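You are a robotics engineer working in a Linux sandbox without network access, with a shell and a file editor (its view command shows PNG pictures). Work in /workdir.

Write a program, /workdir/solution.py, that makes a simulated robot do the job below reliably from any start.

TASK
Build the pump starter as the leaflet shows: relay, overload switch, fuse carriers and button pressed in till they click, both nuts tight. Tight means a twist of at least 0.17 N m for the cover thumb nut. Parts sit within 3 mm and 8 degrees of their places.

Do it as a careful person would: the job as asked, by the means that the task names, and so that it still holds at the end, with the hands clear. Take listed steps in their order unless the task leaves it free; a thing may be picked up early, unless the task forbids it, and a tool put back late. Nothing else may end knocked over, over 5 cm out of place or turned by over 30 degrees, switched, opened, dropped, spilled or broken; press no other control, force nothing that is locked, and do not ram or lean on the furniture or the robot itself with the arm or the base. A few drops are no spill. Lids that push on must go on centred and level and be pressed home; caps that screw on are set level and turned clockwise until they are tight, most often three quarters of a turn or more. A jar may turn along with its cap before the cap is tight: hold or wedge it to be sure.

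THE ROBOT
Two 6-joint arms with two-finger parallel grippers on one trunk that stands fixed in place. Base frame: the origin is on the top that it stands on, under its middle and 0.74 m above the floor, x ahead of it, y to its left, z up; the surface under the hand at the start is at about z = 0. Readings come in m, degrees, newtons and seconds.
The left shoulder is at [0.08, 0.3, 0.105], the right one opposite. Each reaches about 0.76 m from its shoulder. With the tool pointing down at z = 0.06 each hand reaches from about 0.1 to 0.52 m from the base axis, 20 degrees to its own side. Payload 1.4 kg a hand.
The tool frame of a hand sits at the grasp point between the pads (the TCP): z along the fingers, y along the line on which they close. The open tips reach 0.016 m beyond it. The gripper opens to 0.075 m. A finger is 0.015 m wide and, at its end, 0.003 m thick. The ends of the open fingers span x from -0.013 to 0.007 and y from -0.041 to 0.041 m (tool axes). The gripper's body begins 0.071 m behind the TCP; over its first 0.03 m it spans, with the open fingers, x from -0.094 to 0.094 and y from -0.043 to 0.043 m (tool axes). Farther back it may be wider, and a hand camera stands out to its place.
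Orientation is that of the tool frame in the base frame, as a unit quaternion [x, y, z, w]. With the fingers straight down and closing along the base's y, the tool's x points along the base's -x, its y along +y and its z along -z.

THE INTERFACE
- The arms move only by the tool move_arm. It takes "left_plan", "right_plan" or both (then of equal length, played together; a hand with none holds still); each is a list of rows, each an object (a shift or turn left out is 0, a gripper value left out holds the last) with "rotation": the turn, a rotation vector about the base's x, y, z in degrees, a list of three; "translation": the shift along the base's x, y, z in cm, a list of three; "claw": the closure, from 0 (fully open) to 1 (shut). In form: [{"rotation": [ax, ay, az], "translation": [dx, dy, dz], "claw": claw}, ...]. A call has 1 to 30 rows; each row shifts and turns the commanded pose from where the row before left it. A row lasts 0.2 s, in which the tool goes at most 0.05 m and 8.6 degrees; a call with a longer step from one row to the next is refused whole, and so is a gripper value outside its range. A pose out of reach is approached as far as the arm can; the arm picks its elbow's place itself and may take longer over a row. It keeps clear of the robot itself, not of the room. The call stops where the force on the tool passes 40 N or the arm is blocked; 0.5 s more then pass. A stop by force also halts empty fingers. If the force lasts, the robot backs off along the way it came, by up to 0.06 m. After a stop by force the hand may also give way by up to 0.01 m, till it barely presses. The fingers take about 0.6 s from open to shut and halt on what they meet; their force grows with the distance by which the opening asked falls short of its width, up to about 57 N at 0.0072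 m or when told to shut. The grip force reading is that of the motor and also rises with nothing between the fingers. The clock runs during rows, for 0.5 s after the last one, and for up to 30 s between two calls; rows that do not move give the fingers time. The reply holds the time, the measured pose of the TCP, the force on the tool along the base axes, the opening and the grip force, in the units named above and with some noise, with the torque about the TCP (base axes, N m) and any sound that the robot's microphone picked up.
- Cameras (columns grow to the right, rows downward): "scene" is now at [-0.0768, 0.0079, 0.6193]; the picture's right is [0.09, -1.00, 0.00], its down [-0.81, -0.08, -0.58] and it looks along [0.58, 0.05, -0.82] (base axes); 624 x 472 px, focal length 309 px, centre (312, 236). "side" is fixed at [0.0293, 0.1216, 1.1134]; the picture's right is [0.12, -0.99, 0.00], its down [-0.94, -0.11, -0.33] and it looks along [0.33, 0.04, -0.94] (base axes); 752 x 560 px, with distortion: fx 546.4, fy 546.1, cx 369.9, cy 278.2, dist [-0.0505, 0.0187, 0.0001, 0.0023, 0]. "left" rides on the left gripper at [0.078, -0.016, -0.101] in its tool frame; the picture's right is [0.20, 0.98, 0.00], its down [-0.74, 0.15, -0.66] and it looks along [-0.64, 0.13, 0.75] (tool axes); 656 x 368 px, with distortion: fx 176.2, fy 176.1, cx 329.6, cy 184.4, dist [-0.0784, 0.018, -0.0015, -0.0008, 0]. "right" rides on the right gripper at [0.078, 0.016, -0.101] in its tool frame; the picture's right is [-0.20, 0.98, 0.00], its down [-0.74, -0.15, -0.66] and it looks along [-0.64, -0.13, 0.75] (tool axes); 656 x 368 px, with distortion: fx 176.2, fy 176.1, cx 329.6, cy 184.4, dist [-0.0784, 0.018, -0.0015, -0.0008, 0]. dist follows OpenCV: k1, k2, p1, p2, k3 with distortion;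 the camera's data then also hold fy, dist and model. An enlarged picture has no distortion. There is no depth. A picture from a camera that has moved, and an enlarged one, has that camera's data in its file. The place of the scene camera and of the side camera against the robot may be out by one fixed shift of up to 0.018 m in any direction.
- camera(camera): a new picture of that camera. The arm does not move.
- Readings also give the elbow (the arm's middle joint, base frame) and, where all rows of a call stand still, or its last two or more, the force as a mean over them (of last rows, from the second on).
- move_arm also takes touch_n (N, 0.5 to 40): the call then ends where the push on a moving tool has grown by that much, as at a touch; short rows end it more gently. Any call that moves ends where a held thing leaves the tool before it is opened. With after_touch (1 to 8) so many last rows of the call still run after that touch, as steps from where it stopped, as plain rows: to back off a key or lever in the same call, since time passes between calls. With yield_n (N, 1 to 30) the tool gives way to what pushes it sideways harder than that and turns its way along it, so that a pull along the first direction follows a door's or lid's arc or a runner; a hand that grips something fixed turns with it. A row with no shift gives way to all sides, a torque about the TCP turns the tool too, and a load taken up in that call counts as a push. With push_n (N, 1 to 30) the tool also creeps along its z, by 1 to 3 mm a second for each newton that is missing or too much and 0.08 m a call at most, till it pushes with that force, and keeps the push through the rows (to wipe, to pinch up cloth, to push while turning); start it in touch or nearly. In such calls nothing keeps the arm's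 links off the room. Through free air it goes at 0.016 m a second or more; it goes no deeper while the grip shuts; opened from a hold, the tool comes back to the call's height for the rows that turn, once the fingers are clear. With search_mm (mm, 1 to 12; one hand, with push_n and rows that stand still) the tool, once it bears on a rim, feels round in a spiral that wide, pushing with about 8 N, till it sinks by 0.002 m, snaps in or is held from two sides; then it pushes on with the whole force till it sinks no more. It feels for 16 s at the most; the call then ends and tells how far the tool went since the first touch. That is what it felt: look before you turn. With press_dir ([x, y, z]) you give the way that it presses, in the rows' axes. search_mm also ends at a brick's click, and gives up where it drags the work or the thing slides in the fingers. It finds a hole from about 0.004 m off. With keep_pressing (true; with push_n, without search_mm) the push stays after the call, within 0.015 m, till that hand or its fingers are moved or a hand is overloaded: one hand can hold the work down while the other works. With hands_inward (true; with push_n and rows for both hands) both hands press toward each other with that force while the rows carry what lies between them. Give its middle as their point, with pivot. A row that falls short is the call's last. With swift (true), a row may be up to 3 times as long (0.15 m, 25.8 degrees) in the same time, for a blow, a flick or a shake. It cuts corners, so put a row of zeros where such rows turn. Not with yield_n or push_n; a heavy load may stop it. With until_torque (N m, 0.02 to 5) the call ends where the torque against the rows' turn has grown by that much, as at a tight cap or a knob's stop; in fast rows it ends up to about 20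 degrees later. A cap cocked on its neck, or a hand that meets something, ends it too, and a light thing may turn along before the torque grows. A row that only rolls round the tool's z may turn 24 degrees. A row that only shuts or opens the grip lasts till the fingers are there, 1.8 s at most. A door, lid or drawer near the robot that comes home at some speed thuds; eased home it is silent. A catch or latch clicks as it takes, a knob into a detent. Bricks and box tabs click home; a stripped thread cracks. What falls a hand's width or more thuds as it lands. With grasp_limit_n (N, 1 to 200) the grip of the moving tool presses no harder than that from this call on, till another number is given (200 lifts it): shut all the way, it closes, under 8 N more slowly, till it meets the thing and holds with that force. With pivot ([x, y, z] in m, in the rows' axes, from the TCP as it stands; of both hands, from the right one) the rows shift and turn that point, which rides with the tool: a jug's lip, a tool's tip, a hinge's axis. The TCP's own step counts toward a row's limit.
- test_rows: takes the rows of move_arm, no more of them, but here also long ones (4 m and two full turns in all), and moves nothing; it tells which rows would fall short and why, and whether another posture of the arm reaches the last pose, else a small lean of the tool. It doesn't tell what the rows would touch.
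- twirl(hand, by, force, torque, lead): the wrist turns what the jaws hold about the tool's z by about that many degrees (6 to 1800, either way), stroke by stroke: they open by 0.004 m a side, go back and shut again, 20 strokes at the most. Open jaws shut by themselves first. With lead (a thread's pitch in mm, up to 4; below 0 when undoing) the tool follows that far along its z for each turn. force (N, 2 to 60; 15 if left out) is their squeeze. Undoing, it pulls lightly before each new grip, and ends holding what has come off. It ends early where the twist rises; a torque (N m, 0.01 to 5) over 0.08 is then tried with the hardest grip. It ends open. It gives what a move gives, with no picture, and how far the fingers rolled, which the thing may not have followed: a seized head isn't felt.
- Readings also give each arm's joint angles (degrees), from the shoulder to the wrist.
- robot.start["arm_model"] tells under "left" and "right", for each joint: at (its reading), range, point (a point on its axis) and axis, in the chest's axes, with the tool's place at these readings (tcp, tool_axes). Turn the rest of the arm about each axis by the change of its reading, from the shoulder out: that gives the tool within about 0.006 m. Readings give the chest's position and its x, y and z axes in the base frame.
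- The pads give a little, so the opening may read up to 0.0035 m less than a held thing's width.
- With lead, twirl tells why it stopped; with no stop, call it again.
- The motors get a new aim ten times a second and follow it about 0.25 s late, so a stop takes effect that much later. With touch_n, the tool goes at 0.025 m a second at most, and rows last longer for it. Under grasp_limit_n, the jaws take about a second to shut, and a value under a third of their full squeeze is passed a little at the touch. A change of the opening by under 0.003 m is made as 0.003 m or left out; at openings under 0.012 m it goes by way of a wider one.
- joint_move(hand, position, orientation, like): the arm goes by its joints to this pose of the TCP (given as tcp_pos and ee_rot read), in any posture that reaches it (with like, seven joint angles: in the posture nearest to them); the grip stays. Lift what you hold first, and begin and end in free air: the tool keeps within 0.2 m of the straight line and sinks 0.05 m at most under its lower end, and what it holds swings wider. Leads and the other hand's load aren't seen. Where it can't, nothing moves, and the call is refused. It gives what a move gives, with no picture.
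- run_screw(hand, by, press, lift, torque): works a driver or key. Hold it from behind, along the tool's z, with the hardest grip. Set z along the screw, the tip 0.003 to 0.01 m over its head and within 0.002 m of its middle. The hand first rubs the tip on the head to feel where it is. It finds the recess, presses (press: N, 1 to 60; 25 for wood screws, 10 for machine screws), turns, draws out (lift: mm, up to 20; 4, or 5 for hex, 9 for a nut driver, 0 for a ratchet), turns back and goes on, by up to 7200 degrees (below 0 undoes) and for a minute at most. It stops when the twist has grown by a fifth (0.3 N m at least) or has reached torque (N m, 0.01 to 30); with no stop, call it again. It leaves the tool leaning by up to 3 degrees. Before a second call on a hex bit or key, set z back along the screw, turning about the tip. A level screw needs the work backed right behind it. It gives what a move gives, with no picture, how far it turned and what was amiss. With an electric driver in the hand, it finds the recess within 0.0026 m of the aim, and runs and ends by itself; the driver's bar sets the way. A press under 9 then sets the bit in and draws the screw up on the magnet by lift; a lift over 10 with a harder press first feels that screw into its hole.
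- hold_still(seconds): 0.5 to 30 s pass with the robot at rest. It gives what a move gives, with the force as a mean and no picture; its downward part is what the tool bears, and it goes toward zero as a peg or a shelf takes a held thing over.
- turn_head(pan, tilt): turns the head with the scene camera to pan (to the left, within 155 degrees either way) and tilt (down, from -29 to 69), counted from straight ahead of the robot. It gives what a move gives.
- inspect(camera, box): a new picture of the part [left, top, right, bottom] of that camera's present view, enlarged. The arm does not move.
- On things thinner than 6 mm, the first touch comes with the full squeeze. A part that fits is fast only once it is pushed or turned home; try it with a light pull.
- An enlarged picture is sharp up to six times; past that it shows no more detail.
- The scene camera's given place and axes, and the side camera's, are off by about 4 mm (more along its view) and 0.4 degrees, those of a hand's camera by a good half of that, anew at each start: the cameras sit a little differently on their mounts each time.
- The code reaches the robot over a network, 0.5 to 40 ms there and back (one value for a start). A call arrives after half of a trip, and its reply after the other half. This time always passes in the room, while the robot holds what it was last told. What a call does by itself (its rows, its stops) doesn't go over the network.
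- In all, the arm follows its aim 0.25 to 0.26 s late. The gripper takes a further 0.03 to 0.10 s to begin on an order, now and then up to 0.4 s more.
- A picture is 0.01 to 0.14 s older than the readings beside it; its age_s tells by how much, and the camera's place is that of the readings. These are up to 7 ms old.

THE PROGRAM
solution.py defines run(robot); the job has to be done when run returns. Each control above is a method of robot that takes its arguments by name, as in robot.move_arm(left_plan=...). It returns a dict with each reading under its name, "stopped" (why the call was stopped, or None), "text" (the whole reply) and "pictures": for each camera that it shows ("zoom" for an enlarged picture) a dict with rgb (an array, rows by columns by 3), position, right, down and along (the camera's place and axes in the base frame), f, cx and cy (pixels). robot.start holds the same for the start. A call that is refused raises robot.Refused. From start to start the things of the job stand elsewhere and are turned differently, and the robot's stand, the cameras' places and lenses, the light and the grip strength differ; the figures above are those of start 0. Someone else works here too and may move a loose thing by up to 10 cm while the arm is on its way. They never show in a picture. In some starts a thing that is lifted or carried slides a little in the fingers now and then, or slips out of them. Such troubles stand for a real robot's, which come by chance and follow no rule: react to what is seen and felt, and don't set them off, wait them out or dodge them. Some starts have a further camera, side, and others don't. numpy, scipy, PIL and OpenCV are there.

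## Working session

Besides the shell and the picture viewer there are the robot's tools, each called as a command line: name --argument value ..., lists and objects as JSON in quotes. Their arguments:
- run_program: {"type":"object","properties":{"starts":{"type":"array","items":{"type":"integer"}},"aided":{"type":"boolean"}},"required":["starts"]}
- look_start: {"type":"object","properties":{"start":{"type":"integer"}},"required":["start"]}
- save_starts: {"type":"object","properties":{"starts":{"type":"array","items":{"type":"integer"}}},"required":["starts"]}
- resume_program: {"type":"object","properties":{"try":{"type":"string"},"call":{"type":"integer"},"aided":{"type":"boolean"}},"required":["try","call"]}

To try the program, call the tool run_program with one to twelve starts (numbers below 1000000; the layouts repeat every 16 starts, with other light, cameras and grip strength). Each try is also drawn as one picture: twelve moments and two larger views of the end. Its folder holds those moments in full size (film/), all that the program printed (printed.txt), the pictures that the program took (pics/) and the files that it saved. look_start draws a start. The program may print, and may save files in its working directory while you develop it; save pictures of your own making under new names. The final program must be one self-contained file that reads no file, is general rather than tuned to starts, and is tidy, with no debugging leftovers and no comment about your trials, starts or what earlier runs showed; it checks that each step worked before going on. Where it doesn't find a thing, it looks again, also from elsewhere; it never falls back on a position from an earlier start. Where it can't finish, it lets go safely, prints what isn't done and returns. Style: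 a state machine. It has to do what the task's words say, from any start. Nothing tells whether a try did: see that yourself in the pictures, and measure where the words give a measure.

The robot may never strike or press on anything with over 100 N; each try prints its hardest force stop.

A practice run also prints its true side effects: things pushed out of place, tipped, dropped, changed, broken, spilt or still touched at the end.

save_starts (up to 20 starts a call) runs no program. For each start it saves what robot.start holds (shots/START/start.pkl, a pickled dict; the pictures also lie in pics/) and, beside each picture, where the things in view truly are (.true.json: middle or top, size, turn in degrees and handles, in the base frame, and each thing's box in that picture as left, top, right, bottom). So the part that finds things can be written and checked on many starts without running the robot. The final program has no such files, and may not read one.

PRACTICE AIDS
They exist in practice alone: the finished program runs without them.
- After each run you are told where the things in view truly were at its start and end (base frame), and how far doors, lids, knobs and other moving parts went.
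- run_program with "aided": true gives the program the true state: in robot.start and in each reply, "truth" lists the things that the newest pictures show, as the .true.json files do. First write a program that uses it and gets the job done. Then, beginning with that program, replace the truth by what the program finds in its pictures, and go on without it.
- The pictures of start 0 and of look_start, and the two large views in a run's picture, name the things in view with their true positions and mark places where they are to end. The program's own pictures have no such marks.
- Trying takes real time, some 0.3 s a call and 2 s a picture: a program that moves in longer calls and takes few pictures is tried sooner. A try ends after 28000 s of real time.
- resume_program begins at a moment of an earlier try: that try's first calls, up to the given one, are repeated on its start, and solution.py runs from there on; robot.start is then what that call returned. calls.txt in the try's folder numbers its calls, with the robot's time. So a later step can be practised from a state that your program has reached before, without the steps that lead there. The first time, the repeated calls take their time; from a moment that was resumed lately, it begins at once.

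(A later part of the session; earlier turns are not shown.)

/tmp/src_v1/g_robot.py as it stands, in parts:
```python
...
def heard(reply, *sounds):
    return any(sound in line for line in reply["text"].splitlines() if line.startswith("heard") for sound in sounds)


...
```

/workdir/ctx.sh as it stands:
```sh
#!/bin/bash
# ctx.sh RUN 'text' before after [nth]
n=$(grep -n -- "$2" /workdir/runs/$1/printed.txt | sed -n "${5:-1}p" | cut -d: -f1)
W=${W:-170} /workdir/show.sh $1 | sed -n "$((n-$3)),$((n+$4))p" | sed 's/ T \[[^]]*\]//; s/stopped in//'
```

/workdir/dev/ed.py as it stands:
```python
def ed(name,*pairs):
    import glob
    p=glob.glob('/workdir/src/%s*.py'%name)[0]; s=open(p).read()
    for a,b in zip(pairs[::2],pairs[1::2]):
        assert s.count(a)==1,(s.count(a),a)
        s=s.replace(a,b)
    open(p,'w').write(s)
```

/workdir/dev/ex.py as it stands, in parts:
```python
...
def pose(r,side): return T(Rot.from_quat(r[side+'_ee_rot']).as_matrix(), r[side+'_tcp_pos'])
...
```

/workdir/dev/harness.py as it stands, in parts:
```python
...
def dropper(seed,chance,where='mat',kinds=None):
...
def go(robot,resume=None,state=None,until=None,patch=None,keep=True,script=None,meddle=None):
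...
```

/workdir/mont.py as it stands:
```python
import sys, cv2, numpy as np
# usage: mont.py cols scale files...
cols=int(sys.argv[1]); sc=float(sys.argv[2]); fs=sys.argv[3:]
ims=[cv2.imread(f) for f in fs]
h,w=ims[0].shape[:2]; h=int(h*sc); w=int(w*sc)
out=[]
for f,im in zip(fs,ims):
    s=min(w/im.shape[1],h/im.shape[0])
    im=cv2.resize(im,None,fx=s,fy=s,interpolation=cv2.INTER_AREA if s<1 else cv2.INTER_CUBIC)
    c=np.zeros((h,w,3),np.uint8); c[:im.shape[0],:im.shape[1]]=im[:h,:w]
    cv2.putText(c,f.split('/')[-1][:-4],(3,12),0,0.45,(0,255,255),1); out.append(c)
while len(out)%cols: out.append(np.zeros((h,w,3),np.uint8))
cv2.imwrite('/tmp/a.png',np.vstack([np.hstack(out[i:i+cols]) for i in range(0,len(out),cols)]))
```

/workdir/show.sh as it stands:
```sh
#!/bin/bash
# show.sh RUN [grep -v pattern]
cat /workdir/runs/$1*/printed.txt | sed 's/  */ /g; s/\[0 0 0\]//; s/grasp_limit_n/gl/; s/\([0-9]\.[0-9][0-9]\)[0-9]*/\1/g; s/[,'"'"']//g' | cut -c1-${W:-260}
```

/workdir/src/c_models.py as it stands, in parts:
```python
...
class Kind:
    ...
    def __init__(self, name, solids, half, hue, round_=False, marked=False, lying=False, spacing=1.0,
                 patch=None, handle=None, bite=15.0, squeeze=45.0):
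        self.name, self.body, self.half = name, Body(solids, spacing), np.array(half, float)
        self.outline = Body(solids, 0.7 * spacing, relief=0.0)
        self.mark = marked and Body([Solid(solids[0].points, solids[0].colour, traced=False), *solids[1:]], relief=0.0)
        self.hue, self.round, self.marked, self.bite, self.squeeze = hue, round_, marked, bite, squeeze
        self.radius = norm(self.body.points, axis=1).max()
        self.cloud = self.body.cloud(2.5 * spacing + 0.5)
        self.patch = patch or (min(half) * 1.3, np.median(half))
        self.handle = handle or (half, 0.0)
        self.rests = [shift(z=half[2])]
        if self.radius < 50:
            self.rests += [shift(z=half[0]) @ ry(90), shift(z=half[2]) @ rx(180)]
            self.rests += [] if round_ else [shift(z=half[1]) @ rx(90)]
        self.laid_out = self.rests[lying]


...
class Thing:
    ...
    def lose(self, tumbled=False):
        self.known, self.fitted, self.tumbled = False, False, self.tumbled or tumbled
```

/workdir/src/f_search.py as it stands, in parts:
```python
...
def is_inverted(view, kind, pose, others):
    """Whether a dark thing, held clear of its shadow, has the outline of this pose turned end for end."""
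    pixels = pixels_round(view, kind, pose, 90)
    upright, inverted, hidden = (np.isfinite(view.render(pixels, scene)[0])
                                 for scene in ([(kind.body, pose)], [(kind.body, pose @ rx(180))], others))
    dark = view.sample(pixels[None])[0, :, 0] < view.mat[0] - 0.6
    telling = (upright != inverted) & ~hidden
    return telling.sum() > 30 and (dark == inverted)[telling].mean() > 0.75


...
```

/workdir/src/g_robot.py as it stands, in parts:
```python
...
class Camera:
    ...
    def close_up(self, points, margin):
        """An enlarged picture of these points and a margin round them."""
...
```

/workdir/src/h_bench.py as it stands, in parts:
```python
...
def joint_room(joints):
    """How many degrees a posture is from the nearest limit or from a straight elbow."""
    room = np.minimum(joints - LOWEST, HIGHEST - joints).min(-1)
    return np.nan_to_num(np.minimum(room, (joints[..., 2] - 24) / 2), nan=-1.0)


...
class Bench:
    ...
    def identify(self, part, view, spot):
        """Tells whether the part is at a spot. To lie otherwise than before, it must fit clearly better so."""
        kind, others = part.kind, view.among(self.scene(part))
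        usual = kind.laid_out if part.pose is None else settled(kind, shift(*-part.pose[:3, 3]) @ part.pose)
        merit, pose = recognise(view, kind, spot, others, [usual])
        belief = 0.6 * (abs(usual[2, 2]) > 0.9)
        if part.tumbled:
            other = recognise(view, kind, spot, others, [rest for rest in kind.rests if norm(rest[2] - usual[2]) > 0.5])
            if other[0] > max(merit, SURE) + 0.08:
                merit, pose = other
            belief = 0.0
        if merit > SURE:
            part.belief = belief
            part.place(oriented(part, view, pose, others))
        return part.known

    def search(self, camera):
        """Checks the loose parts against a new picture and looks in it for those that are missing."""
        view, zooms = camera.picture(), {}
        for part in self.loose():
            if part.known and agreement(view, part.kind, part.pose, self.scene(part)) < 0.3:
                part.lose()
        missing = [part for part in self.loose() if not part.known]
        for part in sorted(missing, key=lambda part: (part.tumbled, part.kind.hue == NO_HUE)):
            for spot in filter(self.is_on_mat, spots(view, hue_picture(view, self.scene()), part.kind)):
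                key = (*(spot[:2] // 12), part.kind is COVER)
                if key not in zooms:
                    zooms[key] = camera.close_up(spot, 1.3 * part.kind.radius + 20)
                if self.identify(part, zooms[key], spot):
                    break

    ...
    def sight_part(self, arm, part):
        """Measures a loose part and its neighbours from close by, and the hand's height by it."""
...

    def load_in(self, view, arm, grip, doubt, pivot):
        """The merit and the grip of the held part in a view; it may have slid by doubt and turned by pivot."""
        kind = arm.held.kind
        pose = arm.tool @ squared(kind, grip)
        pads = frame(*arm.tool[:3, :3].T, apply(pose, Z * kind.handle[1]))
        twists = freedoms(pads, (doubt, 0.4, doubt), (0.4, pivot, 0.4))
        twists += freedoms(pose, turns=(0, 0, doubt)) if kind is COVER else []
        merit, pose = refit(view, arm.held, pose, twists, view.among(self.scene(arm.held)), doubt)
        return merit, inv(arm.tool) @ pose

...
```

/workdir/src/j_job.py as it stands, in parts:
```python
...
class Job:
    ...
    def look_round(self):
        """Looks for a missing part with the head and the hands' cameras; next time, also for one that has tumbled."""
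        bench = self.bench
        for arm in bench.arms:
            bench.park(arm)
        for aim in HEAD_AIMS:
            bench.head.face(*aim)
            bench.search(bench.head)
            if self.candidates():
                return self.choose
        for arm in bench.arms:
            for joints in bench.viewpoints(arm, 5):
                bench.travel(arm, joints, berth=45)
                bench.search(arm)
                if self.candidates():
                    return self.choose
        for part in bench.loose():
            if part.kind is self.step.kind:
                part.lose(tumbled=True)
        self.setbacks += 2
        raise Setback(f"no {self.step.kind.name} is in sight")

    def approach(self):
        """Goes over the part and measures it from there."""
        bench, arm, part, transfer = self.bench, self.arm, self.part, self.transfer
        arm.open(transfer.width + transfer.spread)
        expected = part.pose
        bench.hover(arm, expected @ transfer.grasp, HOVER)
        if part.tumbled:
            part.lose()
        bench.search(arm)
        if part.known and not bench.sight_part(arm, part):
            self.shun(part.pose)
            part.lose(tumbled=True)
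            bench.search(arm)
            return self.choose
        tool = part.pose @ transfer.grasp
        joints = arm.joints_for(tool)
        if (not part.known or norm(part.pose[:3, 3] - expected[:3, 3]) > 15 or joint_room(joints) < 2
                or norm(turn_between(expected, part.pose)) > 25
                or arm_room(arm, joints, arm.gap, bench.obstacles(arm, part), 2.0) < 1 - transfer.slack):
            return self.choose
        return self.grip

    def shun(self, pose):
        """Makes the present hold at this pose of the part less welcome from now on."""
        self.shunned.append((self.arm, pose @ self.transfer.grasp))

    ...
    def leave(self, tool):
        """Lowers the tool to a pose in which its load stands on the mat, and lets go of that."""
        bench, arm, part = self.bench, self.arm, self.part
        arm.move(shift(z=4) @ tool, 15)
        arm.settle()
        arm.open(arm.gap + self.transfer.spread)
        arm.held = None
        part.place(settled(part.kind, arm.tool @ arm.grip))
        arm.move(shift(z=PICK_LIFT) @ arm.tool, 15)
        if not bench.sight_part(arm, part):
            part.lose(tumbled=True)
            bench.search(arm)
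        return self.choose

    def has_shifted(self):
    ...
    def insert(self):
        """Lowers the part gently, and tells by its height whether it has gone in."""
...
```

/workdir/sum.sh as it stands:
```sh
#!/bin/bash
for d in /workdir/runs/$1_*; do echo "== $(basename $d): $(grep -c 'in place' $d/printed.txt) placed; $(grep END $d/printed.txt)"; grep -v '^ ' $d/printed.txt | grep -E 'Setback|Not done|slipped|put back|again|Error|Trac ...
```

View /tmp/a.png

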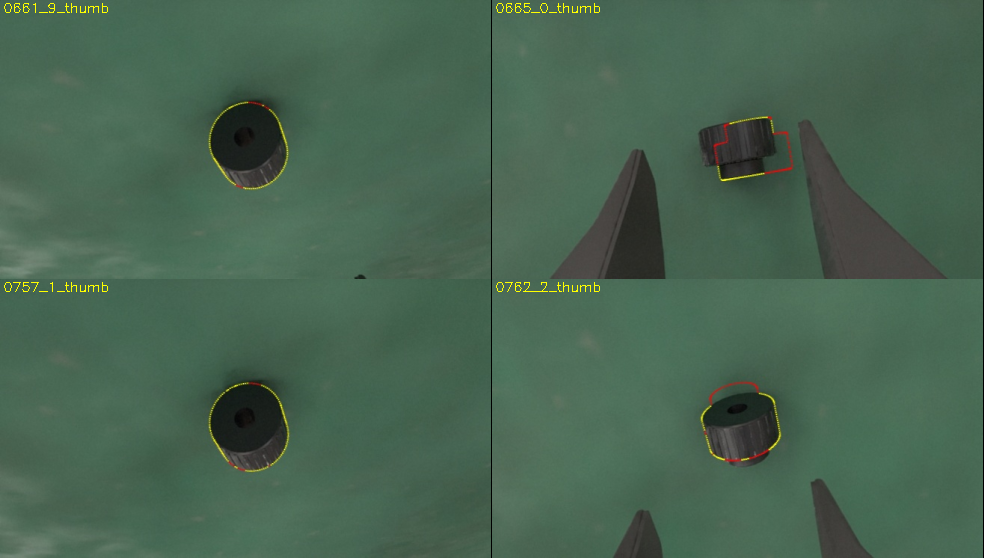

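```bash
cd /workdir/dev && python - <<'P'
from ed import ed
ed('f_',"telling.sum() > 30 and (dark == inverted)[telling].mean() > 0.75","telling.sum() > 42 and (dark == inverted)[telling].mean() > 0.86")
ed('h_',
'''    def load_in(self''','''    def examine(self, arm, part):
        """Measures a loose part, and recognises it anew if it may have tumbled; tells whether it is there."""
        if part.tumbled or not self.sight_part(arm, part):
            part.tumbled, spot = True, part.pose[:3, 3]
            self.identify(part, arm.close_up(spot, part.kind.surround), spot)
            if not self.sight_part(arm, part):
                part.lose()
                self.search(arm)
                return False
        return True

    def load_in(self''',
"camera.close_up(spot, 1.3 * part.kind.radius + 20)","camera.close_up(spot, part.kind.surround)")
ed('c_','''        self.cloud = self.body''','''        self.surround = 1.3 * self.radius + 20
        self.cloud = self.body''')
ed('j_',
'''        if part.tumbled:
            part.lose()
        bench.search(arm)
        if part.known and not bench.sight_part(arm, part):
            self.shun(part.pose)
            part.lose(tumbled=True)
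            bench.search(arm)
            return self.choose
''','''        bench.search(arm)
        if not (part.known and bench.examine(arm, part)):
            self.shun(expected)
            return self.choose
''',
'''        if (not part.known or norm(part.pose[:3, 3] - expected[:3, 3]) > 15 or joint_room(joints) < 2
''','''        if (norm(part.pose[:3, 3] - expected[:3, 3]) > 15 or joint_room(joints) < 2
''',
'''        if not bench.sight_part(arm, part):
            part.lose(tumbled=True)
            bench.search(arm)
        return self.choose
''','''        bench.examine(arm, part)
        return self.choose
''')
P
cd ..; W=160 ./ctx.sh 041_start52 "cover has slipped" 32 14; echo; W=160 ./ctx.sh 041_start58 "cover has slipped" 14 12; echo;  W=160 ./ctx.sh 041_start63 "capacitor has slipped" 12 8
```

```text
 #474 r n25 [ -1.9 3.9 -10.5] -> t751 [259.2 -37.2 46.8] F [-1.9 -3.6 0.4] g11.8/22 
[474] 1024s SEAT grommet [0.02 0.76 5.69 0.27 0.19 0.21]
 #475 r n10 [ -0.6 -1.7 -14.9] -> t754 [259.2 -36.8 40.8] F [1.0 2.4 6.8] g11.8/22 
[475] 1027s RELEASE grommet [ 0.7 0.74 -0.18 0.14 0.11 0.22]
 #476 r n2 [-0.6 1.4 7.3] -> t755 [258.7 -36.4 41.4] F [1.7 0.5 1.9] g11.8/22 
 #477 r n1  [0.77] {gl: 200} -> t756 [258.9 -36.2 41.3] F [0.94 0.44 1.38] g16.7/0 
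[477] 1029s CHECK grommet 
 #478 r n4 [ 1.3 -1.1 24.4] -> t757 [259.4 -38. 59.4] F [-0.3 -1.1 -2.0] g16.7/0 
 fit 0479_7_hous 0.75 [ 0.53 -1.14 0.21 -0.05 -0.12 -0.06] 1192
 fit 0480_8_gromm 0.76 [-0.26 0.27 0.53 0.38 0.14 -0.04] 
The grommet is in place.
[480] 1033s CHOOSE cover 
[480] 1033s APPROACH cover right cost 9 final True tilt 12
 #481 r n1  [0.30] {gl: 200} -> t758 [259.6 -37.7 60.7] F [-2.38 -2.9 -1.49] g51.8/0 
 #482 r n25 [ 100.5 -323. 54.5] -> t765 [ 359.9 -359.2 116.9] F [-0.4 0.8 -0.2] g51.8/0 
 fit 0484_9_cover 0.94 [-0.24 0.66 0.06 -0.48 -0.2 0.02] 
[484] 1046s GRIP cover 
 #485 r n2 [ 0.1 -2.2 -31.9] -> t766 [ 359.7 -362. 86.7] F [6.6 0.0 2.6] g51.8/0 
 #486 r n4 [ 1.2 1.7 -23.9] -> t767 [ 361. -360.5 62.6] F [-2.0 0.1 0.1] g51.8/0 
 #487 r n1  [1.0] {gl: 45.0} -> t769 [ 360.4 -359.8 60.8] F [-0.75 -0.76 0.34] g35.0/41 
 #488 r n4 [ 0.1 -1.3 35.3] -> t770 [ 360. -360.6 92.8] F [-0.1 -0.1 -2.3] g36.0/0 
 fit 0489_0_cover 0.10 [-0.09 0.16 -2.97 1.39 0.68 3.78] 
 fit 0489_1_cover 0.09 [-0.39 1.43 -3.95 2.23 0.86 3.29] 
 fit 0489_2_cover 0.18 [ 2.26 -9.78 -9.43 -2.83 -1.02 0.42] 
 fit 0489_3_cover 0.09 [ 0.33 0.25 -6.32 5.11 1.18 1.19] 
 fit 0489_4_cover 0.14 [ 0.69 -1.71 -0.59 0.34 0.01 1.85] 
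 fit 0489_5_cover 0.03 [ 0.48 -0.26 -4.45 3.23 0.8 1.41] 
The cover cant be made out in the fingers and is put back.
 #490 r n3 [ -0.5 -1.8 -28.6] -> t772 [ 360.7 -361.2 94.9] F [-1.1 0.2 0.1] g0.0/45  row 1 (right hand): the held thing left the 
Setback: the right arm was stopped:  row 1 (right hand): the held thing left the tool; the commanded pose is now the measured one
[490] 1055s RECOVER cover 
 #491 r n1  [1.0] {gl: 45.0} -> t773 [ 360.8 -361.2 94.9] F [-0.31 0.49 -0.23] g0.0/45 
The cover has slipped out of the fingers.
 #492 r n1  [0.45] {gl: 200} -> t774 [ 360.8 -361.1 94.9] F [0.01 -0.05 0.14] g40.6/0 
 #493 r n7 [-0.2 -0.1 56.2] -> t775 [ 359.4 -361.3 150.6] F [-1.7 0.2 -2.4] g40.6/0 
[495] 1062s CHOOSE cover 
[495] 1062s APPROACH cover right cost 10 final True tilt 12
 #496 r n1  [0.30] {gl: 200} -> t778 [ 359.6 -360.9 150.8] F [0.83 -0.22 0.7] g51.5/0 
 #497 r n6 [ -2.1 1.2 -35.8] -> t780 [ 358.5 -361.8 116.2] F [2.2 0.2 0.2] g51.5/0 
 fit 0500_6_cover 0.92 [ 0.07 -0.12 0.16 -0.28 -0.13 0.01] 
[500] 1073s GRIP cover 
 #501 r n2 [ -1.8 1.6 -30.5] -> t782 [ 356.5 -359.5 86.3] F [1.7 -0.9 2.6] g51.5/0 
 #502 r n4 [ 0.1 -2.3 -23.3] -> t783 [ 357. -360.2 64.2] F [0.6 -0.6 1.1] g51.5/0 
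 #503 r n1  [1.0] {gl: 45.0} -> t785 [ 356. -360. 62.5] F [0.02 -0.07 0.86] g35.0/40 
 #504 r n4 [ 0.1 -0.7 35.3] -> t786 [ 356. -360.9 91.3] F [-0.3 0.4 -3.5] g35.0/40 
 fit 0505_7_cover 0.92 [ 0.25 -0.04 -0.05 -0.39 -0.29 -0.27] 
[505] 1078s CHOOSE cover 

[497] 1029s GRIP cover 
 #498 r n2 [ 0.3 -2.9 -30.3] -> t752 [ 369. -369.5 82.3] F [0.3 0.2 2.2] g51.8/0 
 #499 r n4 [ 0.7 3.4 -23.9] -> t754 [ 371.1 -367.3 58.7] F [0.2 -0.2 2.4] g51.8/0 
 #500 r n1 [-1.4 -2.3 1.5] -> t755 [ 369.3 -368.1 56. ] F [-1.1 1.2 -0.9] g51.8/0 
 #501 r n1 [-0. -0.1 3.2] -> t755 [ 368.3 -368.4 58.6] F [2.5 0.9 -1.9] g51.8/0 
 #502 r n1  [1.0] {gl: 45.0} -> t756 [ 368.5 -367.7 58.7] F [2.66 -0.55 0.07] g34.9/44 
 #503 r n4 [ 0.4 0.3 32.2] -> t758 [ 368.7 -367.9 88. ] F [6.0 -1.8 -0.9] g34.9/44 
 fit 0504_9_cover 0.91 [ 0.2 -0.77 -0.08 -0.27 0.07 -0.1 ] 
[504] 1036s CHOOSE cover 
[504] 1036s PRESENT cover right cost 11 final True tilt 12
 #505 r n15 [ -3.1 253.4 72.3] -> t760 [ 355.6 -363.1 229.2] F [2.9 -1.8 5.1] g0.0/39  row 5 (right hand): the held thing left the 
Setback: the right arm was stopped:  row 5 (right hand): the held thing left the tool; the commanded pose is now the measured one
[505] 1038s RECOVER cover 
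 #506 r n1  [1.0] {gl: 45.0} -> t761 [ 355.5 -363.4 229.3] F [0.49 -0.24 0.39] g0.0/40 
The cover has slipped out of the fingers.
 #507 r n1  [0.46] {gl: 200} -> t762 [ 355.5 -363.4 229.3] F [-0.61 -0.21 -0.57] g40.0/0 
[509] 1043s CHOOSE cover 
[509] 1044s APPROACH cover right cost 11 final True tilt 12
 #510 r n1  [0.30] {gl: 200} -> t764 [ 355.5 -363.5 229.3] F [-0.15 0.11 -0.21] g51.8/0 
 #511 r n5 [ 16.5 -9.6 -116.6] -> t766 [ 372.4 -372.7 115.4] F [0.9 0.4 1.1] g51.8/0 
 fit 0514_0_cover 0.91 [-0.06 -0.01 0.09 0.17 -0.15 -0.08] 
[514] 1052s CHOOSE cover 
[514] 1052s APPROACH cover right cost 11 final True tilt 12
 #515 r n1  [0.30] {gl: 200} -> t768 [ 372.3 -372.8 115.4] F [0.47 0.2 0.82] g51.8/0 
 #516 r n2 [ 1.5 -1.6 -4.8] -> t769 [ 373.7 -375. 111.1] F [0.1 0.5 1.5] g51.8/0 
 fit 0518_1_cover 0.91 [ 0.32 -1.07 2.58 0.15 -0.13 0.24] 
[518] 1057s GRIP cover 

 #486 r n4 [ 1.3 -0.6 -21.4] -> t700 [ 479.1 -129.2 59.6] F [3.4 2.0 1.3] g45.9/0 
 #487 r n1 [ 1.4 3.2 -0.9] -> t700 [ 479.6 -126.3 59.7] F [-8.0 -3.6 -2.1] g45.9/0 
 #488 r n1  [1.0] {gl: 45.0} -> t702 [ 480.5 -125.5 60.9] F [-4.29 -2.74 -0.73] g29.1/42 
 #489 r n4 [ 0.2 -4.5 33.4] -> t703 [ 480. -127.9 92.3] F [-0.6 0.1 -2.5] g28.8/41 
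 fit 0490_7_capac 0.87 [-0.36 -0.7 -0.69 -1.39 1.23 0. ] 
 fit 0490_8_capac 0.87 [-0.82 0.1 -0.03 -1.01 1.44 0.02] 
[490] 1020s CHOOSE capacitor 
[490] 1020s PRESENT capacitor right cost 8 final True tilt 2
 #491 r n9 [-92.3 76. 38.4] -> t705 [ 456.4 -111.9 172.5] F [6.8 3.5 3.6] g0.0/0  row 6 (right hand): the held thing left the too
Setback: the right arm was stopped:  row 6 (right hand): the held thing left the tool; the commanded pose is now the measured one
[491] 1023s RECOVER capacitor 
 #492 r n1  [1.0] {gl: 45.0} -> t706 [ 456.4 -111.6 172.3] F [2.37 1.21 1.4] g0.0/0 
The capacitor has slipped out of the fingers.
 #493 r n1  [0.54] {gl: 200} -> t707 [ 456.4 -111.6 172.3] F [-1.13 -0.63 -0.74] g34.1/0 
[495] 1030s CHOOSE capacitor 
[495] 1036s APPROACH capacitor right cost 32 final False tilt 102
 #496 r n1  [0.38] {gl: 200} -> t716 [ 456.4 -111.5 171.6] F [2.41 1.31 1.64] g46.2/0 
 #497 r n15 [ 49.5 0.8 -79.8] -> t720 [ 505.6 -109.7 93.9] F [-4.4 -1.2 -2.6] g46.2/0 
 fit 0500_9_capac 0.91 [ 0.03 0.05 0.04 -0.07 0. 0.02] 
[500] 1057s GRIP capacitor 
 #501 r n2 [ -4.1 5. -36.1] -> t724 [ 500.7 -107.8 52. ] F [6.3 0.6 2.8] g46.2/0 
```

```bash
cd /workdir && cat > solution.py <<'P'
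import sys; sys.path.insert(0,'/workdir/dev')
from harness import *
def meddler(robot):
    p=np.array(robot.start['left_tcp_pos']); n=int(os.getcwd().split('start')[-1])
    if n in (61,): return dropper(int(abs(p.sum())*1e4),0.4)
    if n<100: return dropper(n,1.0,kinds=(GROMMET,NUT,BUTTON,CAPACITOR))
    return dropper(n,0.55)
def run(robot): go(robot,meddle=meddler(robot))
P
grep -n "def dropper" -A3 dev/harness.py | head
```

```text
75:def dropper(seed,chance,where='mat',kinds=None):
76-    rng=np.random.default_rng(seed); plan={}
77-    def meddle(s,k):
78-        job=s.job; arm=job.arm
```

run_program --starts '[61,65,56,102,103,105,107,108]'

```text
start 61: the program ran to its end; ended at 1733 s after 952 calls; force stops 0; side effects: none; picture: runs/042_start61/film.png
truly, at the start (base frame, m): run capacitor middle [0.383, 0.06, 0.031], turned 121.0 degrees; terminal block middle [0.215, -0.005, 0.011], turned 98.0 degrees; cable grommet middle [0.095, 0.172, 0.011], turned 10.0 degrees; cable grommet middle [0.426, 0.114, 0.011], turned 102.0 degrees; starter cover middle [0.401, -0.311, 0.032], turned 4.0 degrees; start relay middle [0.48, 0.1, 0.011], turned -104.0 degrees; overload switch middle [0.264, -0.188, 0.009], turned 111.0 degrees; fuse carrier middle [0.479, 0.008, 0.007], turned -71.0 degrees; fuse carrier middle [0.44, 0.195, 0.007], turned -93.0 degrees; cover thumb nut middle [0.239, -0.073, 0.009], turned -159.0 degrees; cover thumb nut middle [0.394, -0.504, 0.009], turned 136.0 degrees; stop button middle [0.151, -0.232, 0.008], turned 123.0 degrees; leaflet middle [0.686, -0.051, 0.133], turned -93.0 degrees
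truly, at the end (base frame, m): run capacitor middle [0.395, -0.065, 0.043], turned 103.0 degrees; terminal block middle [0.353, -0.079, 0.023], turned 90.0 degrees; cable grommet middle [0.319, -0.096, 0.028], turned 90.0 degrees; cable grommet middle [0.319, -0.062, 0.028], turned 90.0 degrees; starter cover middle [0.371, -0.11, 0.072], turned 90.0 degrees; start relay middle [0.396, -0.112, 0.031], turned 90.0 degrees; overload switch middle [0.397, -0.154, 0.032], turned -90.0 degrees; fuse carrier middle [0.347, -0.128, 0.027], turned 90.0 degrees; fuse carrier middle [0.347, -0.158, 0.028], turned -90.0 degrees; cover thumb nut middle [0.37, -0.043, 0.088], turned -146.0 degrees; cover thumb nut middle [0.37, -0.177, 0.088], turned 8.0 degrees; stop button middle [0.371, -0.11, 0.104], turned 79.0 degrees

start 65: the program ran to its end; ended at 1517 s after 901 calls; force stops 0; side effects: none; picture: runs/042_start65/film.png
truly, at the start (base frame, m): run capacitor middle [0.123, 0.051, 0.031], turned 79.0 degrees; terminal block middle [0.333, 0.555, 0.011], turned -55.0 degrees; cable grommet middle [0.215, 0.358, 0.011], turned -98.0 degrees; cable grommet middle [0.182, 0.131, 0.011], turned 58.0 degrees; starter cover middle [0.339, -0.033, 0.032], turned -5.0 degrees; start relay middle [0.219, 0.236, 0.011], turned -176.0 degrees; overload switch middle [0.343, 0.281, 0.009], turned 85.0 degrees; fuse carrier middle [0.366, 0.397, 0.007], turned -96.0 degrees; fuse carrier middle [0.464, 0.397, 0.007], turned -134.0 degrees; cover thumb nut middle [0.179, -0.242, 0.009], turned 90.0 degrees; cover thumb nut middle [0.176, 0.004, 0.009], turned 47.0 degrees; stop button middle [0.194, -0.083, 0.008], turned 98.0 degrees; leaflet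 middle [0.633, 0.164, 0.133], turned -90.0 degrees
truly, at the end (base frame, m): run capacitor middle [0.345, 0.184, 0.043], turned -10.0 degrees; terminal block middle [0.303, 0.171, 0.023], turned 90.0 degrees; cable grommet middle [0.268, 0.188, 0.028], turned 90.0 degrees; cable grommet middle [0.268, 0.154, 0.028], turned 90.0 degrees; starter cover middle [0.319, 0.141, 0.072], turned 90.0 degrees; start relay middle [0.346, 0.138, 0.031], turned -90.0 degrees; overload switch middle [0.347, 0.096, 0.032], turned 90.0 degrees; fuse carrier middle [0.297, 0.122, 0.027], turned 90.0 degrees; cover thumb nut middle [0.32, 0.073, 0.088], turned -150.0 degrees; cover thumb nut middle [0.32, 0.207, 0.088], turned -163.0 degrees; stop button middle [0.319, 0.141, 0.104], turned 72.0 degrees

start 56: the program ran to its end; ended at 1595 s after 891 calls; force stops 0; side effects: none; picture: runs/042_start56/film.png
truly, at the start (base frame, m): run capacitor middle [0.242, -0.227, 0.031], turned 104.0 degrees; terminal block middle [0.516, 0.127, 0.011], turned -128.0 degrees; cable grommet middle [0.354, 0.161, 0.011], turned -126.0 degrees; cable grommet middle [0.295, 0.17, 0.011], turned 136.0 degrees; starter cover middle [0.431, -0.34, 0.032], turned 56.0 degrees; start relay middle [0.23, 0.003, 0.011], turned 1.0 degrees; overload switch middle [0.493, 0.211, 0.009], turned -39.0 degrees; fuse carrier middle [0.462, 0.06, 0.007], turned -168.0 degrees; fuse carrier middle [0.482, -0.142, 0.007], turned -93.0 degrees; cover thumb nut middle [0.272, -0.17, 0.009], turned -84.0 degrees; cover thumb nut middle [0.537, -0.185, 0.009], turned 161.0 degrees; stop button middle [0.299, -0.293, 0.008], turned 72.0 degrees; leaflet middle [0.681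, -0.147, 0.133], turned -87.0 degrees
truly, at the end (base frame, m): run capacitor middle [0.395, -0.066, 0.043], turned -4.0 degrees; terminal block middle [0.353, -0.079, 0.023], turned 90.0 degrees; cable grommet middle [0.319, -0.096, 0.028], turned -91.0 degrees; cable grommet middle [0.319, -0.062, 0.028], turned 90.0 degrees; starter cover middle [0.371, -0.109, 0.072], turned 90.0 degrees; start relay middle [0.396, -0.112, 0.031], turned -90.0 degrees; overload switch middle [0.397, -0.154, 0.032], turned 90.0 degrees; fuse carrier middle [0.347, -0.158, 0.027], turned 90.0 degrees; fuse carrier middle [0.347, -0.128, 0.027], turned -90.0 degrees; cover thumb nut middle [0.37, -0.043, 0.088], turned -112.0 degrees; cover thumb nut middle [0.37, -0.177, 0.088], turned -147.0 degrees; stop button middle [0.371, -0.109, 0.104], turned 20.0 degrees

start 102: the program ran to its end; ended at 1626 s after 842 calls; force stops 0; side effects: none; picture: runs/042_start102/film.png
truly, at the start (base frame, m): run capacitor middle [0.154, 0.07, 0.031], turned 52.0 degrees; terminal block middle [0.404, 0.427, 0.011], turned -51.0 degrees; cable grommet middle [0.132, 0.209, 0.011], turned 86.0 degrees; cable grommet middle [0.37, 0.145, 0.011], turned 48.0 degrees; starter cover middle [0.387, -0.026, 0.032], turned -84.0 degrees; start relay middle [0.23, 0.343, 0.011], turned -125.0 degrees; overload switch middle [0.26, 0.459, 0.009], turned 98.0 degrees; fuse carrier middle [0.353, 0.325, 0.007], turned -168.0 degrees; fuse carrier middle [0.473, 0.516, 0.007], turned 120.0 degrees; cover thumb nut middle [0.373, 0.19, 0.009], turned 115.0 degrees; cover thumb nut middle [0.16, 0.139, 0.009], turned -109.0 degrees; stop button middle [0.213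, -0.189, 0.008], turned -133.0 degrees; leaflet middle [0.578, 0.229, 0.133], turned -95.0 degrees
truly, at the end (base frame, m): run capacitor middle [0.295, 0.233, 0.043], turned -38.0 degrees; terminal block middle [0.253, 0.221, 0.023], turned 90.0 degrees; cable grommet middle [0.219, 0.204, 0.028], turned -90.0 degrees; cable grommet middle [0.218, 0.238, 0.028], turned -90.0 degrees; starter cover middle [0.27, 0.189, 0.072], turned -90.0 degrees; start relay middle [0.296, 0.188, 0.031], turned 90.0 degrees; overload switch middle [0.297, 0.146, 0.032], turned 90.0 degrees; fuse carrier middle [0.247, 0.172, 0.027], turned 90.0 degrees; fuse carrier middle [0.247, 0.142, 0.028], turned -90.0 degrees; cover thumb nut middle [0.42, 0.178, 0.009], turned 34.0 degrees; cover thumb nut middle [0.27, 0.257, 0.088], turned 64.0 degrees; stop button middle [0.213, -0.189, 0.008], turned -133.0 degrees

start 103: the program ran to its end; ended at 1646 s after 909 calls; force stops 0; side effects: none; picture: runs/042_start103/film.png
truly, at the start (base frame, m): run capacitor middle [0.41, 0.034, 0.031], turned -83.0 degrees; terminal block middle [0.278, 0.013, 0.011], turned -70.0 degrees; cable grommet middle [0.194, 0.063, 0.011], turned -37.0 degrees; cable grommet middle [0.143, 0.034, 0.011], turned 77.0 degrees; starter cover middle [0.339, -0.37, 0.032], turned 145.0 degrees; start relay middle [0.498, 0.051, 0.011], turned 9.0 degrees; overload switch middle [0.488, -0.072, 0.009], turned 178.0 degrees; fuse carrier middle [0.309, 0.195, 0.007], turned -7.0 degrees; fuse carrier middle [0.326, 0.289, 0.007], turned 69.0 degrees; cover thumb nut middle [0.227, -0.052, 0.009], turned -153.0 degrees; cover thumb nut middle [0.41, -0.247, 0.009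], turned 66.0 degrees; stop button middle [0.266, -0.104, 0.008], turned -103.0 degrees; leaflet middle [0.653, -0.037, 0.133], turned -89.0 degrees
truly, at the end (base frame, m): run capacitor middle [0.39, -0.079, 0.046], turned -156.0 degrees; terminal block middle [0.353, -0.079, 0.023], turned -90.0 degrees; cable grommet middle [0.319, -0.062, 0.028], turned 90.0 degrees; cable grommet middle [0.318, -0.096, 0.028], turned 90.0 degrees; starter cover middle [0.369, -0.111, 0.072], turned 90.0 degrees; start relay middle [0.396, -0.112, 0.031], turned 90.0 degrees; overload switch middle [0.397, -0.154, 0.032], turned -90.0 degrees; fuse carrier middle [0.347, -0.128, 0.027], turned -90.0 degrees; fuse carrier middle [0.347, -0.158, 0.027], turned -90.0 degrees; cover thumb nut middle [0.37, -0.177, 0.088], turned -165.0 degrees; cover thumb nut middle [0.37, -0.043, 0.088], turned 117.0 degrees; stop button middle [0.369, -0.111, 0.104], turned 153.0 degrees

start 105: the program ran to its end; ended at 1860 s after 987 calls; force stops 0; side effects: none; picture: runs/042_start105/film.png
truly, at the start (base frame, m): run capacitor middle [0.241, 0.018, 0.031], turned 76.0 degrees; terminal block middle [0.156, 0.04, 0.011], turned 156.0 degrees; cable grommet middle [0.35, 0.174, 0.011], turned -105.0 degrees; cable grommet middle [0.502, 0.273, 0.011], turned 21.0 degrees; starter cover middle [0.419, -0.298, 0.032], turned -82.0 degrees; start relay middle [0.15, 0.178, 0.011], turned 152.0 degrees; overload switch middle [0.281, -0.042, 0.009], turned 30.0 degrees; fuse carrier middle [0.254, 0.1, 0.007], turned 149.0 degrees; fuse carrier middle [0.229, 0.213, 0.007], turned -133.0 degrees; cover thumb nut middle [0.252, -0.304, 0.009],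 turned 166.0 degrees; cover thumb nut middle [0.279, -0.172, 0.009], turned -144.0 degrees; stop button middle [0.191, -0.1, 0.008], turned -57.0 degrees; leaflet middle [0.65, -0.098, 0.133], turned -80.0 degrees
truly, at the end (base frame, m): run capacitor middle [0.394, 0.034, 0.043], turned -10.0 degrees; terminal block middle [0.353, 0.021, 0.023], turned 90.0 degrees; cable grommet middle [0.318, 0.038, 0.028], turned 90.0 degrees; cable grommet middle [0.319, 0.004, 0.028], turned -90.0 degrees; starter cover middle [0.371, -0.009, 0.072], turned -90.0 degrees; start relay middle [0.396, -0.012, 0.031], turned -90.0 degrees; overload switch middle [0.397, -0.054, 0.032], turned -90.0 degrees; fuse carrier middle [0.347, -0.058, 0.028], turned -90.0 degrees; fuse carrier middle [0.347, -0.028, 0.027], turned 90.0 degrees; cover thumb nut middle [0.37, 0.057, 0.088], turned 106.0 degrees; cover thumb nut middle [0.37, -0.077, 0.088], turned 130.0 degrees; stop button middle [0.371, -0.009, 0.104], turned -53.0 degrees

start 107: the program ran to its end; ended at 1603 s after 887 calls; force stops 0; side effects: none; picture: runs/042_start107/film.png
truly, at the start (base frame, m): run capacitor middle [0.327, 0.072, 0.031], turned -44.0 degrees; terminal block middle [0.323, 0.021, 0.011], turned 0.0 degrees; cable grommet middle [0.168, -0.052, 0.011], turned -35.0 degrees; cable grommet middle [0.155, 0.093, 0.011], turned -121.0 degrees; starter cover middle [0.42, -0.434, 0.032], turned 176.0 degrees; start relay middle [0.284, -0.05, 0.011], turned -43.0 degrees; overload switch middle [0.271, -0.155, 0.009], turned 124.0 degrees; fuse carrier middle [0.198, -0.268, 0.007], turned 75.0 degrees; fuse carrier middle [0.371, 0.166, 0.007], turned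 137.0 degrees; cover thumb nut middle [0.482, -0.145, 0.009], turned -129.0 degrees; cover thumb nut middle [0.496, -0.321, 0.009], turned -38.0 degrees; stop button middle [0.259, -0.297, 0.008], turned -14.0 degrees; leaflet middle [0.68, -0.134, 0.133], turned -91.0 degrees
truly, at the end (base frame, m): run capacitor middle [0.395, -0.166, 0.043], turned -130.0 degrees; terminal block middle [0.353, -0.179, 0.023], turned -90.0 degrees; cable grommet middle [0.319, -0.162, 0.028], turned 90.0 degrees; cable grommet middle [0.318, -0.196, 0.028], turned -91.0 degrees; starter cover middle [0.371, -0.211, 0.072], turned -90.0 degrees; start relay middle [0.396, -0.212, 0.031], turned 90.0 degrees; overload switch middle [0.397, -0.254, 0.032], turned 90.0 degrees; fuse carrier middle [0.347, -0.258, 0.028], turned -91.0 degrees; fuse carrier middle [0.347, -0.228, 0.027], turned -90.0 degrees; cover thumb nut middle [0.37, -0.277, 0.089], turned 144.0 degrees; cover thumb nut middle [0.37, -0.143, 0.088], turned -74.0 degrees; stop button middle [0.259, -0.297, 0.008], turned -14.0 degrees

start 108: the program ran to its end; ended at 1749 s after 1100 calls; force stops 0; side effects: none; picture: runs/042_start108/film.png
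truly, at the start (base frame, m): run capacitor middle [0.417, -0.074, 0.031], turned 92.0 degrees; terminal block middle [0.362, -0.028, 0.011], turned -71.0 degrees; cable grommet middle [0.274, 0.124, 0.011], turned 101.0 degrees; cable grommet middle [0.409, 0.149, 0.011], turned -120.0 degrees; starter cover middle [0.423, -0.478, 0.032], turned 177.0 degrees; start relay middle [0.263, -0.181, 0.011], turned 117.0 degrees; overload switch middle [0.252, 0.193, 0.009], turned 22.0 degrees; fuse carrier middle [0.201, -0.072, 0.007], turned 81.0 degrees; fuse carrier middle [0.162, -0.154, 0.007], turned 175.0 degrees; cover thumb nut middle [0.273, -0.281, 0.009], turned 144.0 degrees; cover thumb nut middle [0.203, -0.391, 0.009], turned 30.0 degrees; stop button middle [0.535, -0.246, 0.008], turned 179.0 degrees; leaflet middle [0.68, -0.193, 0.133], turned -92.0 degrees
truly, at the end (base frame, m): run capacitor middle [0.395, -0.166, 0.043], turned -115.0 degrees; terminal block middle [0.353, -0.179, 0.023], turned 90.0 degrees; cable grommet middle [0.319, -0.162, 0.028], turned 89.0 degrees; cable grommet middle [0.319, -0.196, 0.028], turned -90.0 degrees; starter cover middle [0.37, -0.211, 0.072], turned -90.0 degrees; start relay middle [0.396, -0.212, 0.031], turned 90.0 degrees; overload switch middle [0.397, -0.254, 0.032], turned -90.0 degrees; fuse carrier middle [0.347, -0.228, 0.027], turned -90.0 degrees; fuse carrier middle [0.347, -0.258, 0.027], turned 90.0 degrees; cover thumb nut middle [0.37, -0.277, 0.088], turned 131.0 degrees; cover thumb nut middle [0.37, -0.143, 0.088], turned -51.0 degrees; stop button middle [0.481, -0.375, 0.008], turned -63.0 degrees
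```

```bash
cd /workdir; sed -i "s/| cut -c1-150 | uniq -c/| grep -v 'stopped: the held thing left the tool\$' | cut -c1-130 | sed 's\/has slipped out of the fingers\/slipped\/' | uniq -c | tr -s ' ' | tr '\\\\n' ';'; echo/" sum.sh; ./sum.sh 042
```

```text
== 042_start102: 10 placed; END 2791s calls 842
 1 The terminal block slipped.; 1 The overload switch slipped.; 1 The fuse carrier slipped.; 1 The grommet slipped.; 2 The thumb nut slipped.; 10 Setback: there is no way to bring the thumb nut to its place; 1 Not done: thumb nut, button.;
== 042_start103: 12 placed; END 2458s calls 909
 1 The terminal block slipped.; 1 The relay slipped.; 1 The fuse carrier slipped.; 1 Setback: the right arm was stopped: stopped in row 6 (right hand): the held thing left the tool; the commanded pose is now the mea; 1 The grommet slipped.; 1 The cover slipped.; 1 The thumb nut slipped.; 1 The button slipped.;
== 042_start105: 12 placed; END 2785s calls 987
 1 The overload switch slipped.; 2 The fuse carrier slipped.; 1 The capacitor slipped.; 1 The grommet slipped.; 2 The thumb nut slipped.; 1 The button slipped.;
== 042_start107: 10 placed; END 2504s calls 887
 1 The relay slipped.; 2 The fuse carrier slipped.; 1 The grommet slipped.; 1 The cover slipped.; 2 The thumb nut slipped.; 1 Not done: thumb nut, button.;
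== 042_start108: 11 placed; END 2682s calls 1100
 1 The overload switch slipped.; 2 The fuse carrier slipped.; 1 The grommet slipped.; 1 The cover slipped.; 1 The button slipped.; 3 Setback: the button doesn't go into its seat; 1 Not done: button.;
== 042_start56: 12 placed; END 2356s calls 891
 1 The capacitor slipped.; 2 The grommet slipped.; 2 The thumb nut slipped.; 1 The button slipped.;
== 042_start61: 12 placed; END 2598s calls 952
 1 The relay slipped.; 1 The overload switch slipped.; 2 The fuse carrier slipped.; 2 The grommet slipped.; 1 The thumb nut slipped.; 1 The button slipped.;
== 042_start65: 12 placed; END 2394s calls 901
 1 The capacitor slipped.; 2 The grommet slipped.; 2 The thumb nut slipped.; 1 The button slipped.;
```

```bash
cd /workdir && cat > brief.sh <<'P'
#!/bin/bash
# brief.sh RUN 'from text' 'to text' [kindpattern]
awk -v a="$2" -v b="$3" '$0~a{f=1} f{print} f&&$0~b{exit}' /workdir/runs/$1/printed.txt | grep -E "^\[|fit [0-9_]*(${4:-.})|Setback|STAGED|heard|^The" | grep -v CHOOSE | sed 's/^\[\([0-9]*\)\] [0-9]*s/\1/; s/^ #\([0-9]*\) .*\(heard.*\)/#\1 \2/; s/ *fit \([0-9]*_[0-9]\)_\([a-z]*\) \([0-9.]*\) .*/(\1 \2 \3)/; s/  */ /g; s/cost /c/; s/final False/nf/; s/final True/F/' | cut -c1-${W:-90} | tr '\n' ';' | fold -w 6000; echo
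P
chmod +x brief.sh; ./brief.sh 042_start103 "APPROACH capacitor" "APPROACH thumb"
```

```text
447 APPROACH capacitor right c11 F tilt 12;(0451_8 capac 0.84);451 GRIP capacitor ;(0460_9 capac 0.84);(0460_0 capac 0.84);460 PRESENT capacitor right c8 F tilt 12;(0462_1 hous 0.76);(0463_2 capac 0.90);(0463_3 capac 0.90);465 AIM capacitor [-0.72 -0.44 19.77 0.27 -0.07 0.26];(0466_4 hous 0.78);(0467_5 capac 0.90);(0467_6 capac 0.90);467 INSERT capacitor ;470 SEAT capacitor [-0.31 1.14 7.96 0.12 0.06 0.15];471 RELEASE capacitor [-0.38 0.8 0.95 0.16 0.14 0.15];473 CHECK capacitor ;(0475_7 hous 0.74);(0476_8 capac 0.93);The capacitor is in place.;476 APPROACH grommet right c8 F tilt 0;Setback: the right arm was stopped: stopped in row 6 (right hand): the held thing left the;478 RECOVER grommet ;481 APPROACH grommet right c8 F tilt 0;(0485_9 gromm 0.77);(0485_0 gromm 0.65);485 GRIP grommet ;(0493_1 gromm 0.95);493 PRESENT grommet right c8 F tilt 0;(0495_2 hous 0.68);(0496_3 gromm 0.69);(0496_4 gromm 0.68);(0496_5 gromm 0.69);(0496_6 gromm 0.67);(0496_7 gromm 0.61);(0496_8 gromm 0.12);498 AIM grommet [ 0.29 0.59 31.7 0.4 0.09 -0.19];(0499_9 hous 0.68);(0500_0 gromm 0.84);500 HOOK grommet ;505 SEAT grommet [-0.04 -0.15 5.8 0.04 -0.16 -0.1 ];506 RELEASE grommet [-0.13 -0.34 -0.95 0.29 0.25 -0.02];508 CHECK grommet ;(0510_1 hous 0.67);(0511_2 gromm 0.59);The grommet is in place.;511 APPROACH grommet right c8 F tilt 0;(0515_3 gromm 0.77);515 GRIP grommet ;(0520_4 gromm 0.96);520 PRESENT grommet right c8 F tilt 1; STAGED DROP grommet [204. 11. 57.] [-117. -167. 57.];Setback: the right arm was stopped: the held thing left the tool;523 RECOVER grommet ;The grommet has slipped out of the fingers.;528 APPROACH grommet right c8 F tilt 0;(0533_5 gromm 0.75);(0533_6 thumb 0.85);533 GRIP grommet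 ;(0540_7 gromm 0.96);540 PRESENT grommet right c8 F tilt 1;(0542_8 hous 0.66);(0543_9 gromm 0.77);547 AIM grommet [-0.16 0.31 28.63 -0.02 -0.03 -0.04];(0548_0 hous 0.66);(0549_1 gromm 0.70);(0549_2 gromm 0.70);(0549_3 gromm 0.69);(0549_4 gromm 0.70);(0549_5 gromm 0.62);(0549_6 gromm 0.27);549 HOOK grommet ;553 SEAT grommet [-0.16 0.54 7.24 0.46 -0.03 0.15];554 RELEASE grommet [-0.23 0.27 -0.25 0.06 -0.34 0.14];556 CHECK grommet ;(0558_7 hous 0.65);(0559_8 gromm 0.46);The grommet is in place.;559 APPROACH cover right c10 F tilt 12;(0564_9 cover 0.92);564 GRIP cover ; STAGED DROP cover [ 339. -367. 55.] [261. -31. 55.];Setback: the right arm was stopped: the held thing left the tool;570 RECOVER cover ;The cover has slipped out of the fingers.;575 APPROACH cover right c10 F tilt 12;(0580_0 cover 0.92);580 GRIP cover ;(0587_1 cover 0.92);587 PRESENT cover right c9 F tilt 12;(0589_2 hous 0.61);(0590_3 cover 0.76);593 AIM cover [ 2.12 -3.67 26.02 -1.2 -0.77 -0.23];(0594_4 hous 0.62);(0595_5 cover 0.79);595 INSERT cover ;603 RETRY cover [ 0.27 -0.55 20. -0.63 0. 0.1 ];604 AIM cover [-4.59 11.06 20.42 2.48 1.29 0.19];(0605_6 hous 0.77);(0606_7 cover 0.92);606 INSERT cover ;610 SEAT cover [-0.43 0.53 9.25 0.24 0.1 -0.05];611 RELEASE cover [-0.36 0.1 2.41 -0.81 -0.35 0.02];613 CHECK cover ;(0615_8 hous 0.56);(0615_9 hous 0.53);(0616_0 cover 0.92);The cover is in place.;616 APPROACH thumb nut right c9 F tilt 12;
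```

```bash
cd /workdir && W=175 ./ctx.sh 042_start103 "RELEASE capacitor" 4 24; ls runs/042_start103/fits/047[5-6]* runs/042_start103/fits/049[5-9]*hous.jpg; python mont.py 2 0.75 runs/042_start103/fits/0475_7_hous.jpg runs/042_start103/fits/0495_2_hous.jpg
```

```text
 #469 r n4 [-4.4 1.7 -2.6] -> t870 [390.9 -63.4 74.6] F [-2.2 -1.0 0.5] g28.7/43 
 #470 r n7 [ 1.8 -1.1 -7.9] -> t872 [393. -64.1 65.7] F [-1.0 0.8 -0.6] g28.7/42 
[470] 1438s SEAT capacitor [-0.31 1.14 7.96 0.12 0.06 0.15]
 #471 r n9 [ -1. 1.4 -14. ] -> t875 [391.9 -63.2 58.7] F [5.1 4.2 5.1] g28.7/42 
[471] 1441s RELEASE capacitor [-0.38 0.8 0.95 0.16 0.14 0.15]
 #472 r n2 [0.7 0.3 6.4] -> t876 [392.1 -63.4 59.2] F [-1.7 -0.8 -0.6] g28.7/42 
 #473 r n1  [0.55] {gl: 200} -> t877 [393. -62.9 60.3] F [-2.83 -1.99 -1.27] g33.7/0 
[473] 1443s CHECK capacitor 
 #474 r n4 [ 0.2 -0.1 26.2] -> t878 [391.6 -63.6 81.3] F [1.1 -0.4 -0.4] g33.7/0 
 fit 0475_7_hous 0.74 [-0.49 0.69 -0.13 0.01 0.05 0.01] 1446
 fit 0476_8_capac 0.93 [ 0.06 -0.04 1.7 0.21 -0.02 -0.19] 
The capacitor is in place.
[476] 1448s CHOOSE grommet 
[476] 1448s APPROACH grommet right cost 8 final True tilt 0
 #477 r n1  [0.62] {gl: 200} -> t880 [392.2 -63.5 83.3] F [-1.09 -1.35 0.02] g28.7/7 
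 #478 r n25 [-199.1 124.8 -2.4] -> t882 [357.1 -41.5 104.4] F [-0.8 -0.4 -1.0] g27.7/0  row 6 (right hand): the held thing left the tool; the comm
Setback: the right arm was stopped:  row 6 (right hand): the held thing left the tool; the commanded pose is now the measured one
[478] 1453s RECOVER grommet 
 #479 r n1  [0.63] {gl: 200} -> t883 [357.1 -41.5 104.5] F [-0.55 -0.13 -0.62] g27.7/0 
 #480 r n6 [ 0.2 -0.3 44.3] -> t885 [357.3 -41.4 150.8] F [-2.6 -1.8 -3.2] g27.7/0 
[481] 1459s CHOOSE grommet 
[481] 1459s APPROACH grommet right cost 8 final True tilt 0
 #482 r n1  [0.62] {gl: 200} -> t885 [357.3 -41.3 150.7] F [-2.29 -1.91 -1.48] g27.7/0 
 #483 r n7 [-166.4 106. -66.5] -> t888 [192.5 64.9 80.7] F [4.1 6.2 1.7] g27.7/0 
 fit 0485_9_gromm 0.77 [ 0.75 -0.44 1.97 -0.31 0.08 0.53] 
 fit 0485_0_gromm 0.65 [ 0.75 0.28 0.33 0. 0. -0.97] 
[485] 1465s GRIP grommet 
 #486 r n2 [ -1.9 0.4 -28.9] -> t889 [190.2 64.8 58.6] F [1.0 0.1 1.3] g27.7/0 
 #487 r n4 [ 1. 0.3 -28.2] -> t890 [191. 66.1 28.7] F [-0.2 -0.4 0.8] g27.7/0 
runs/042_start103/fits/0475_7_hous.jpg
runs/042_start103/fits/0475_7_hous.pkl
runs/042_start103/fits/0476_8_capac.jpg
runs/042_start103/fits/0476_8_capac.pkl
runs/042_start103/fits/0495_2_hous.jpg
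runs/042_start103/fits/0499_9_hous.jpg
```

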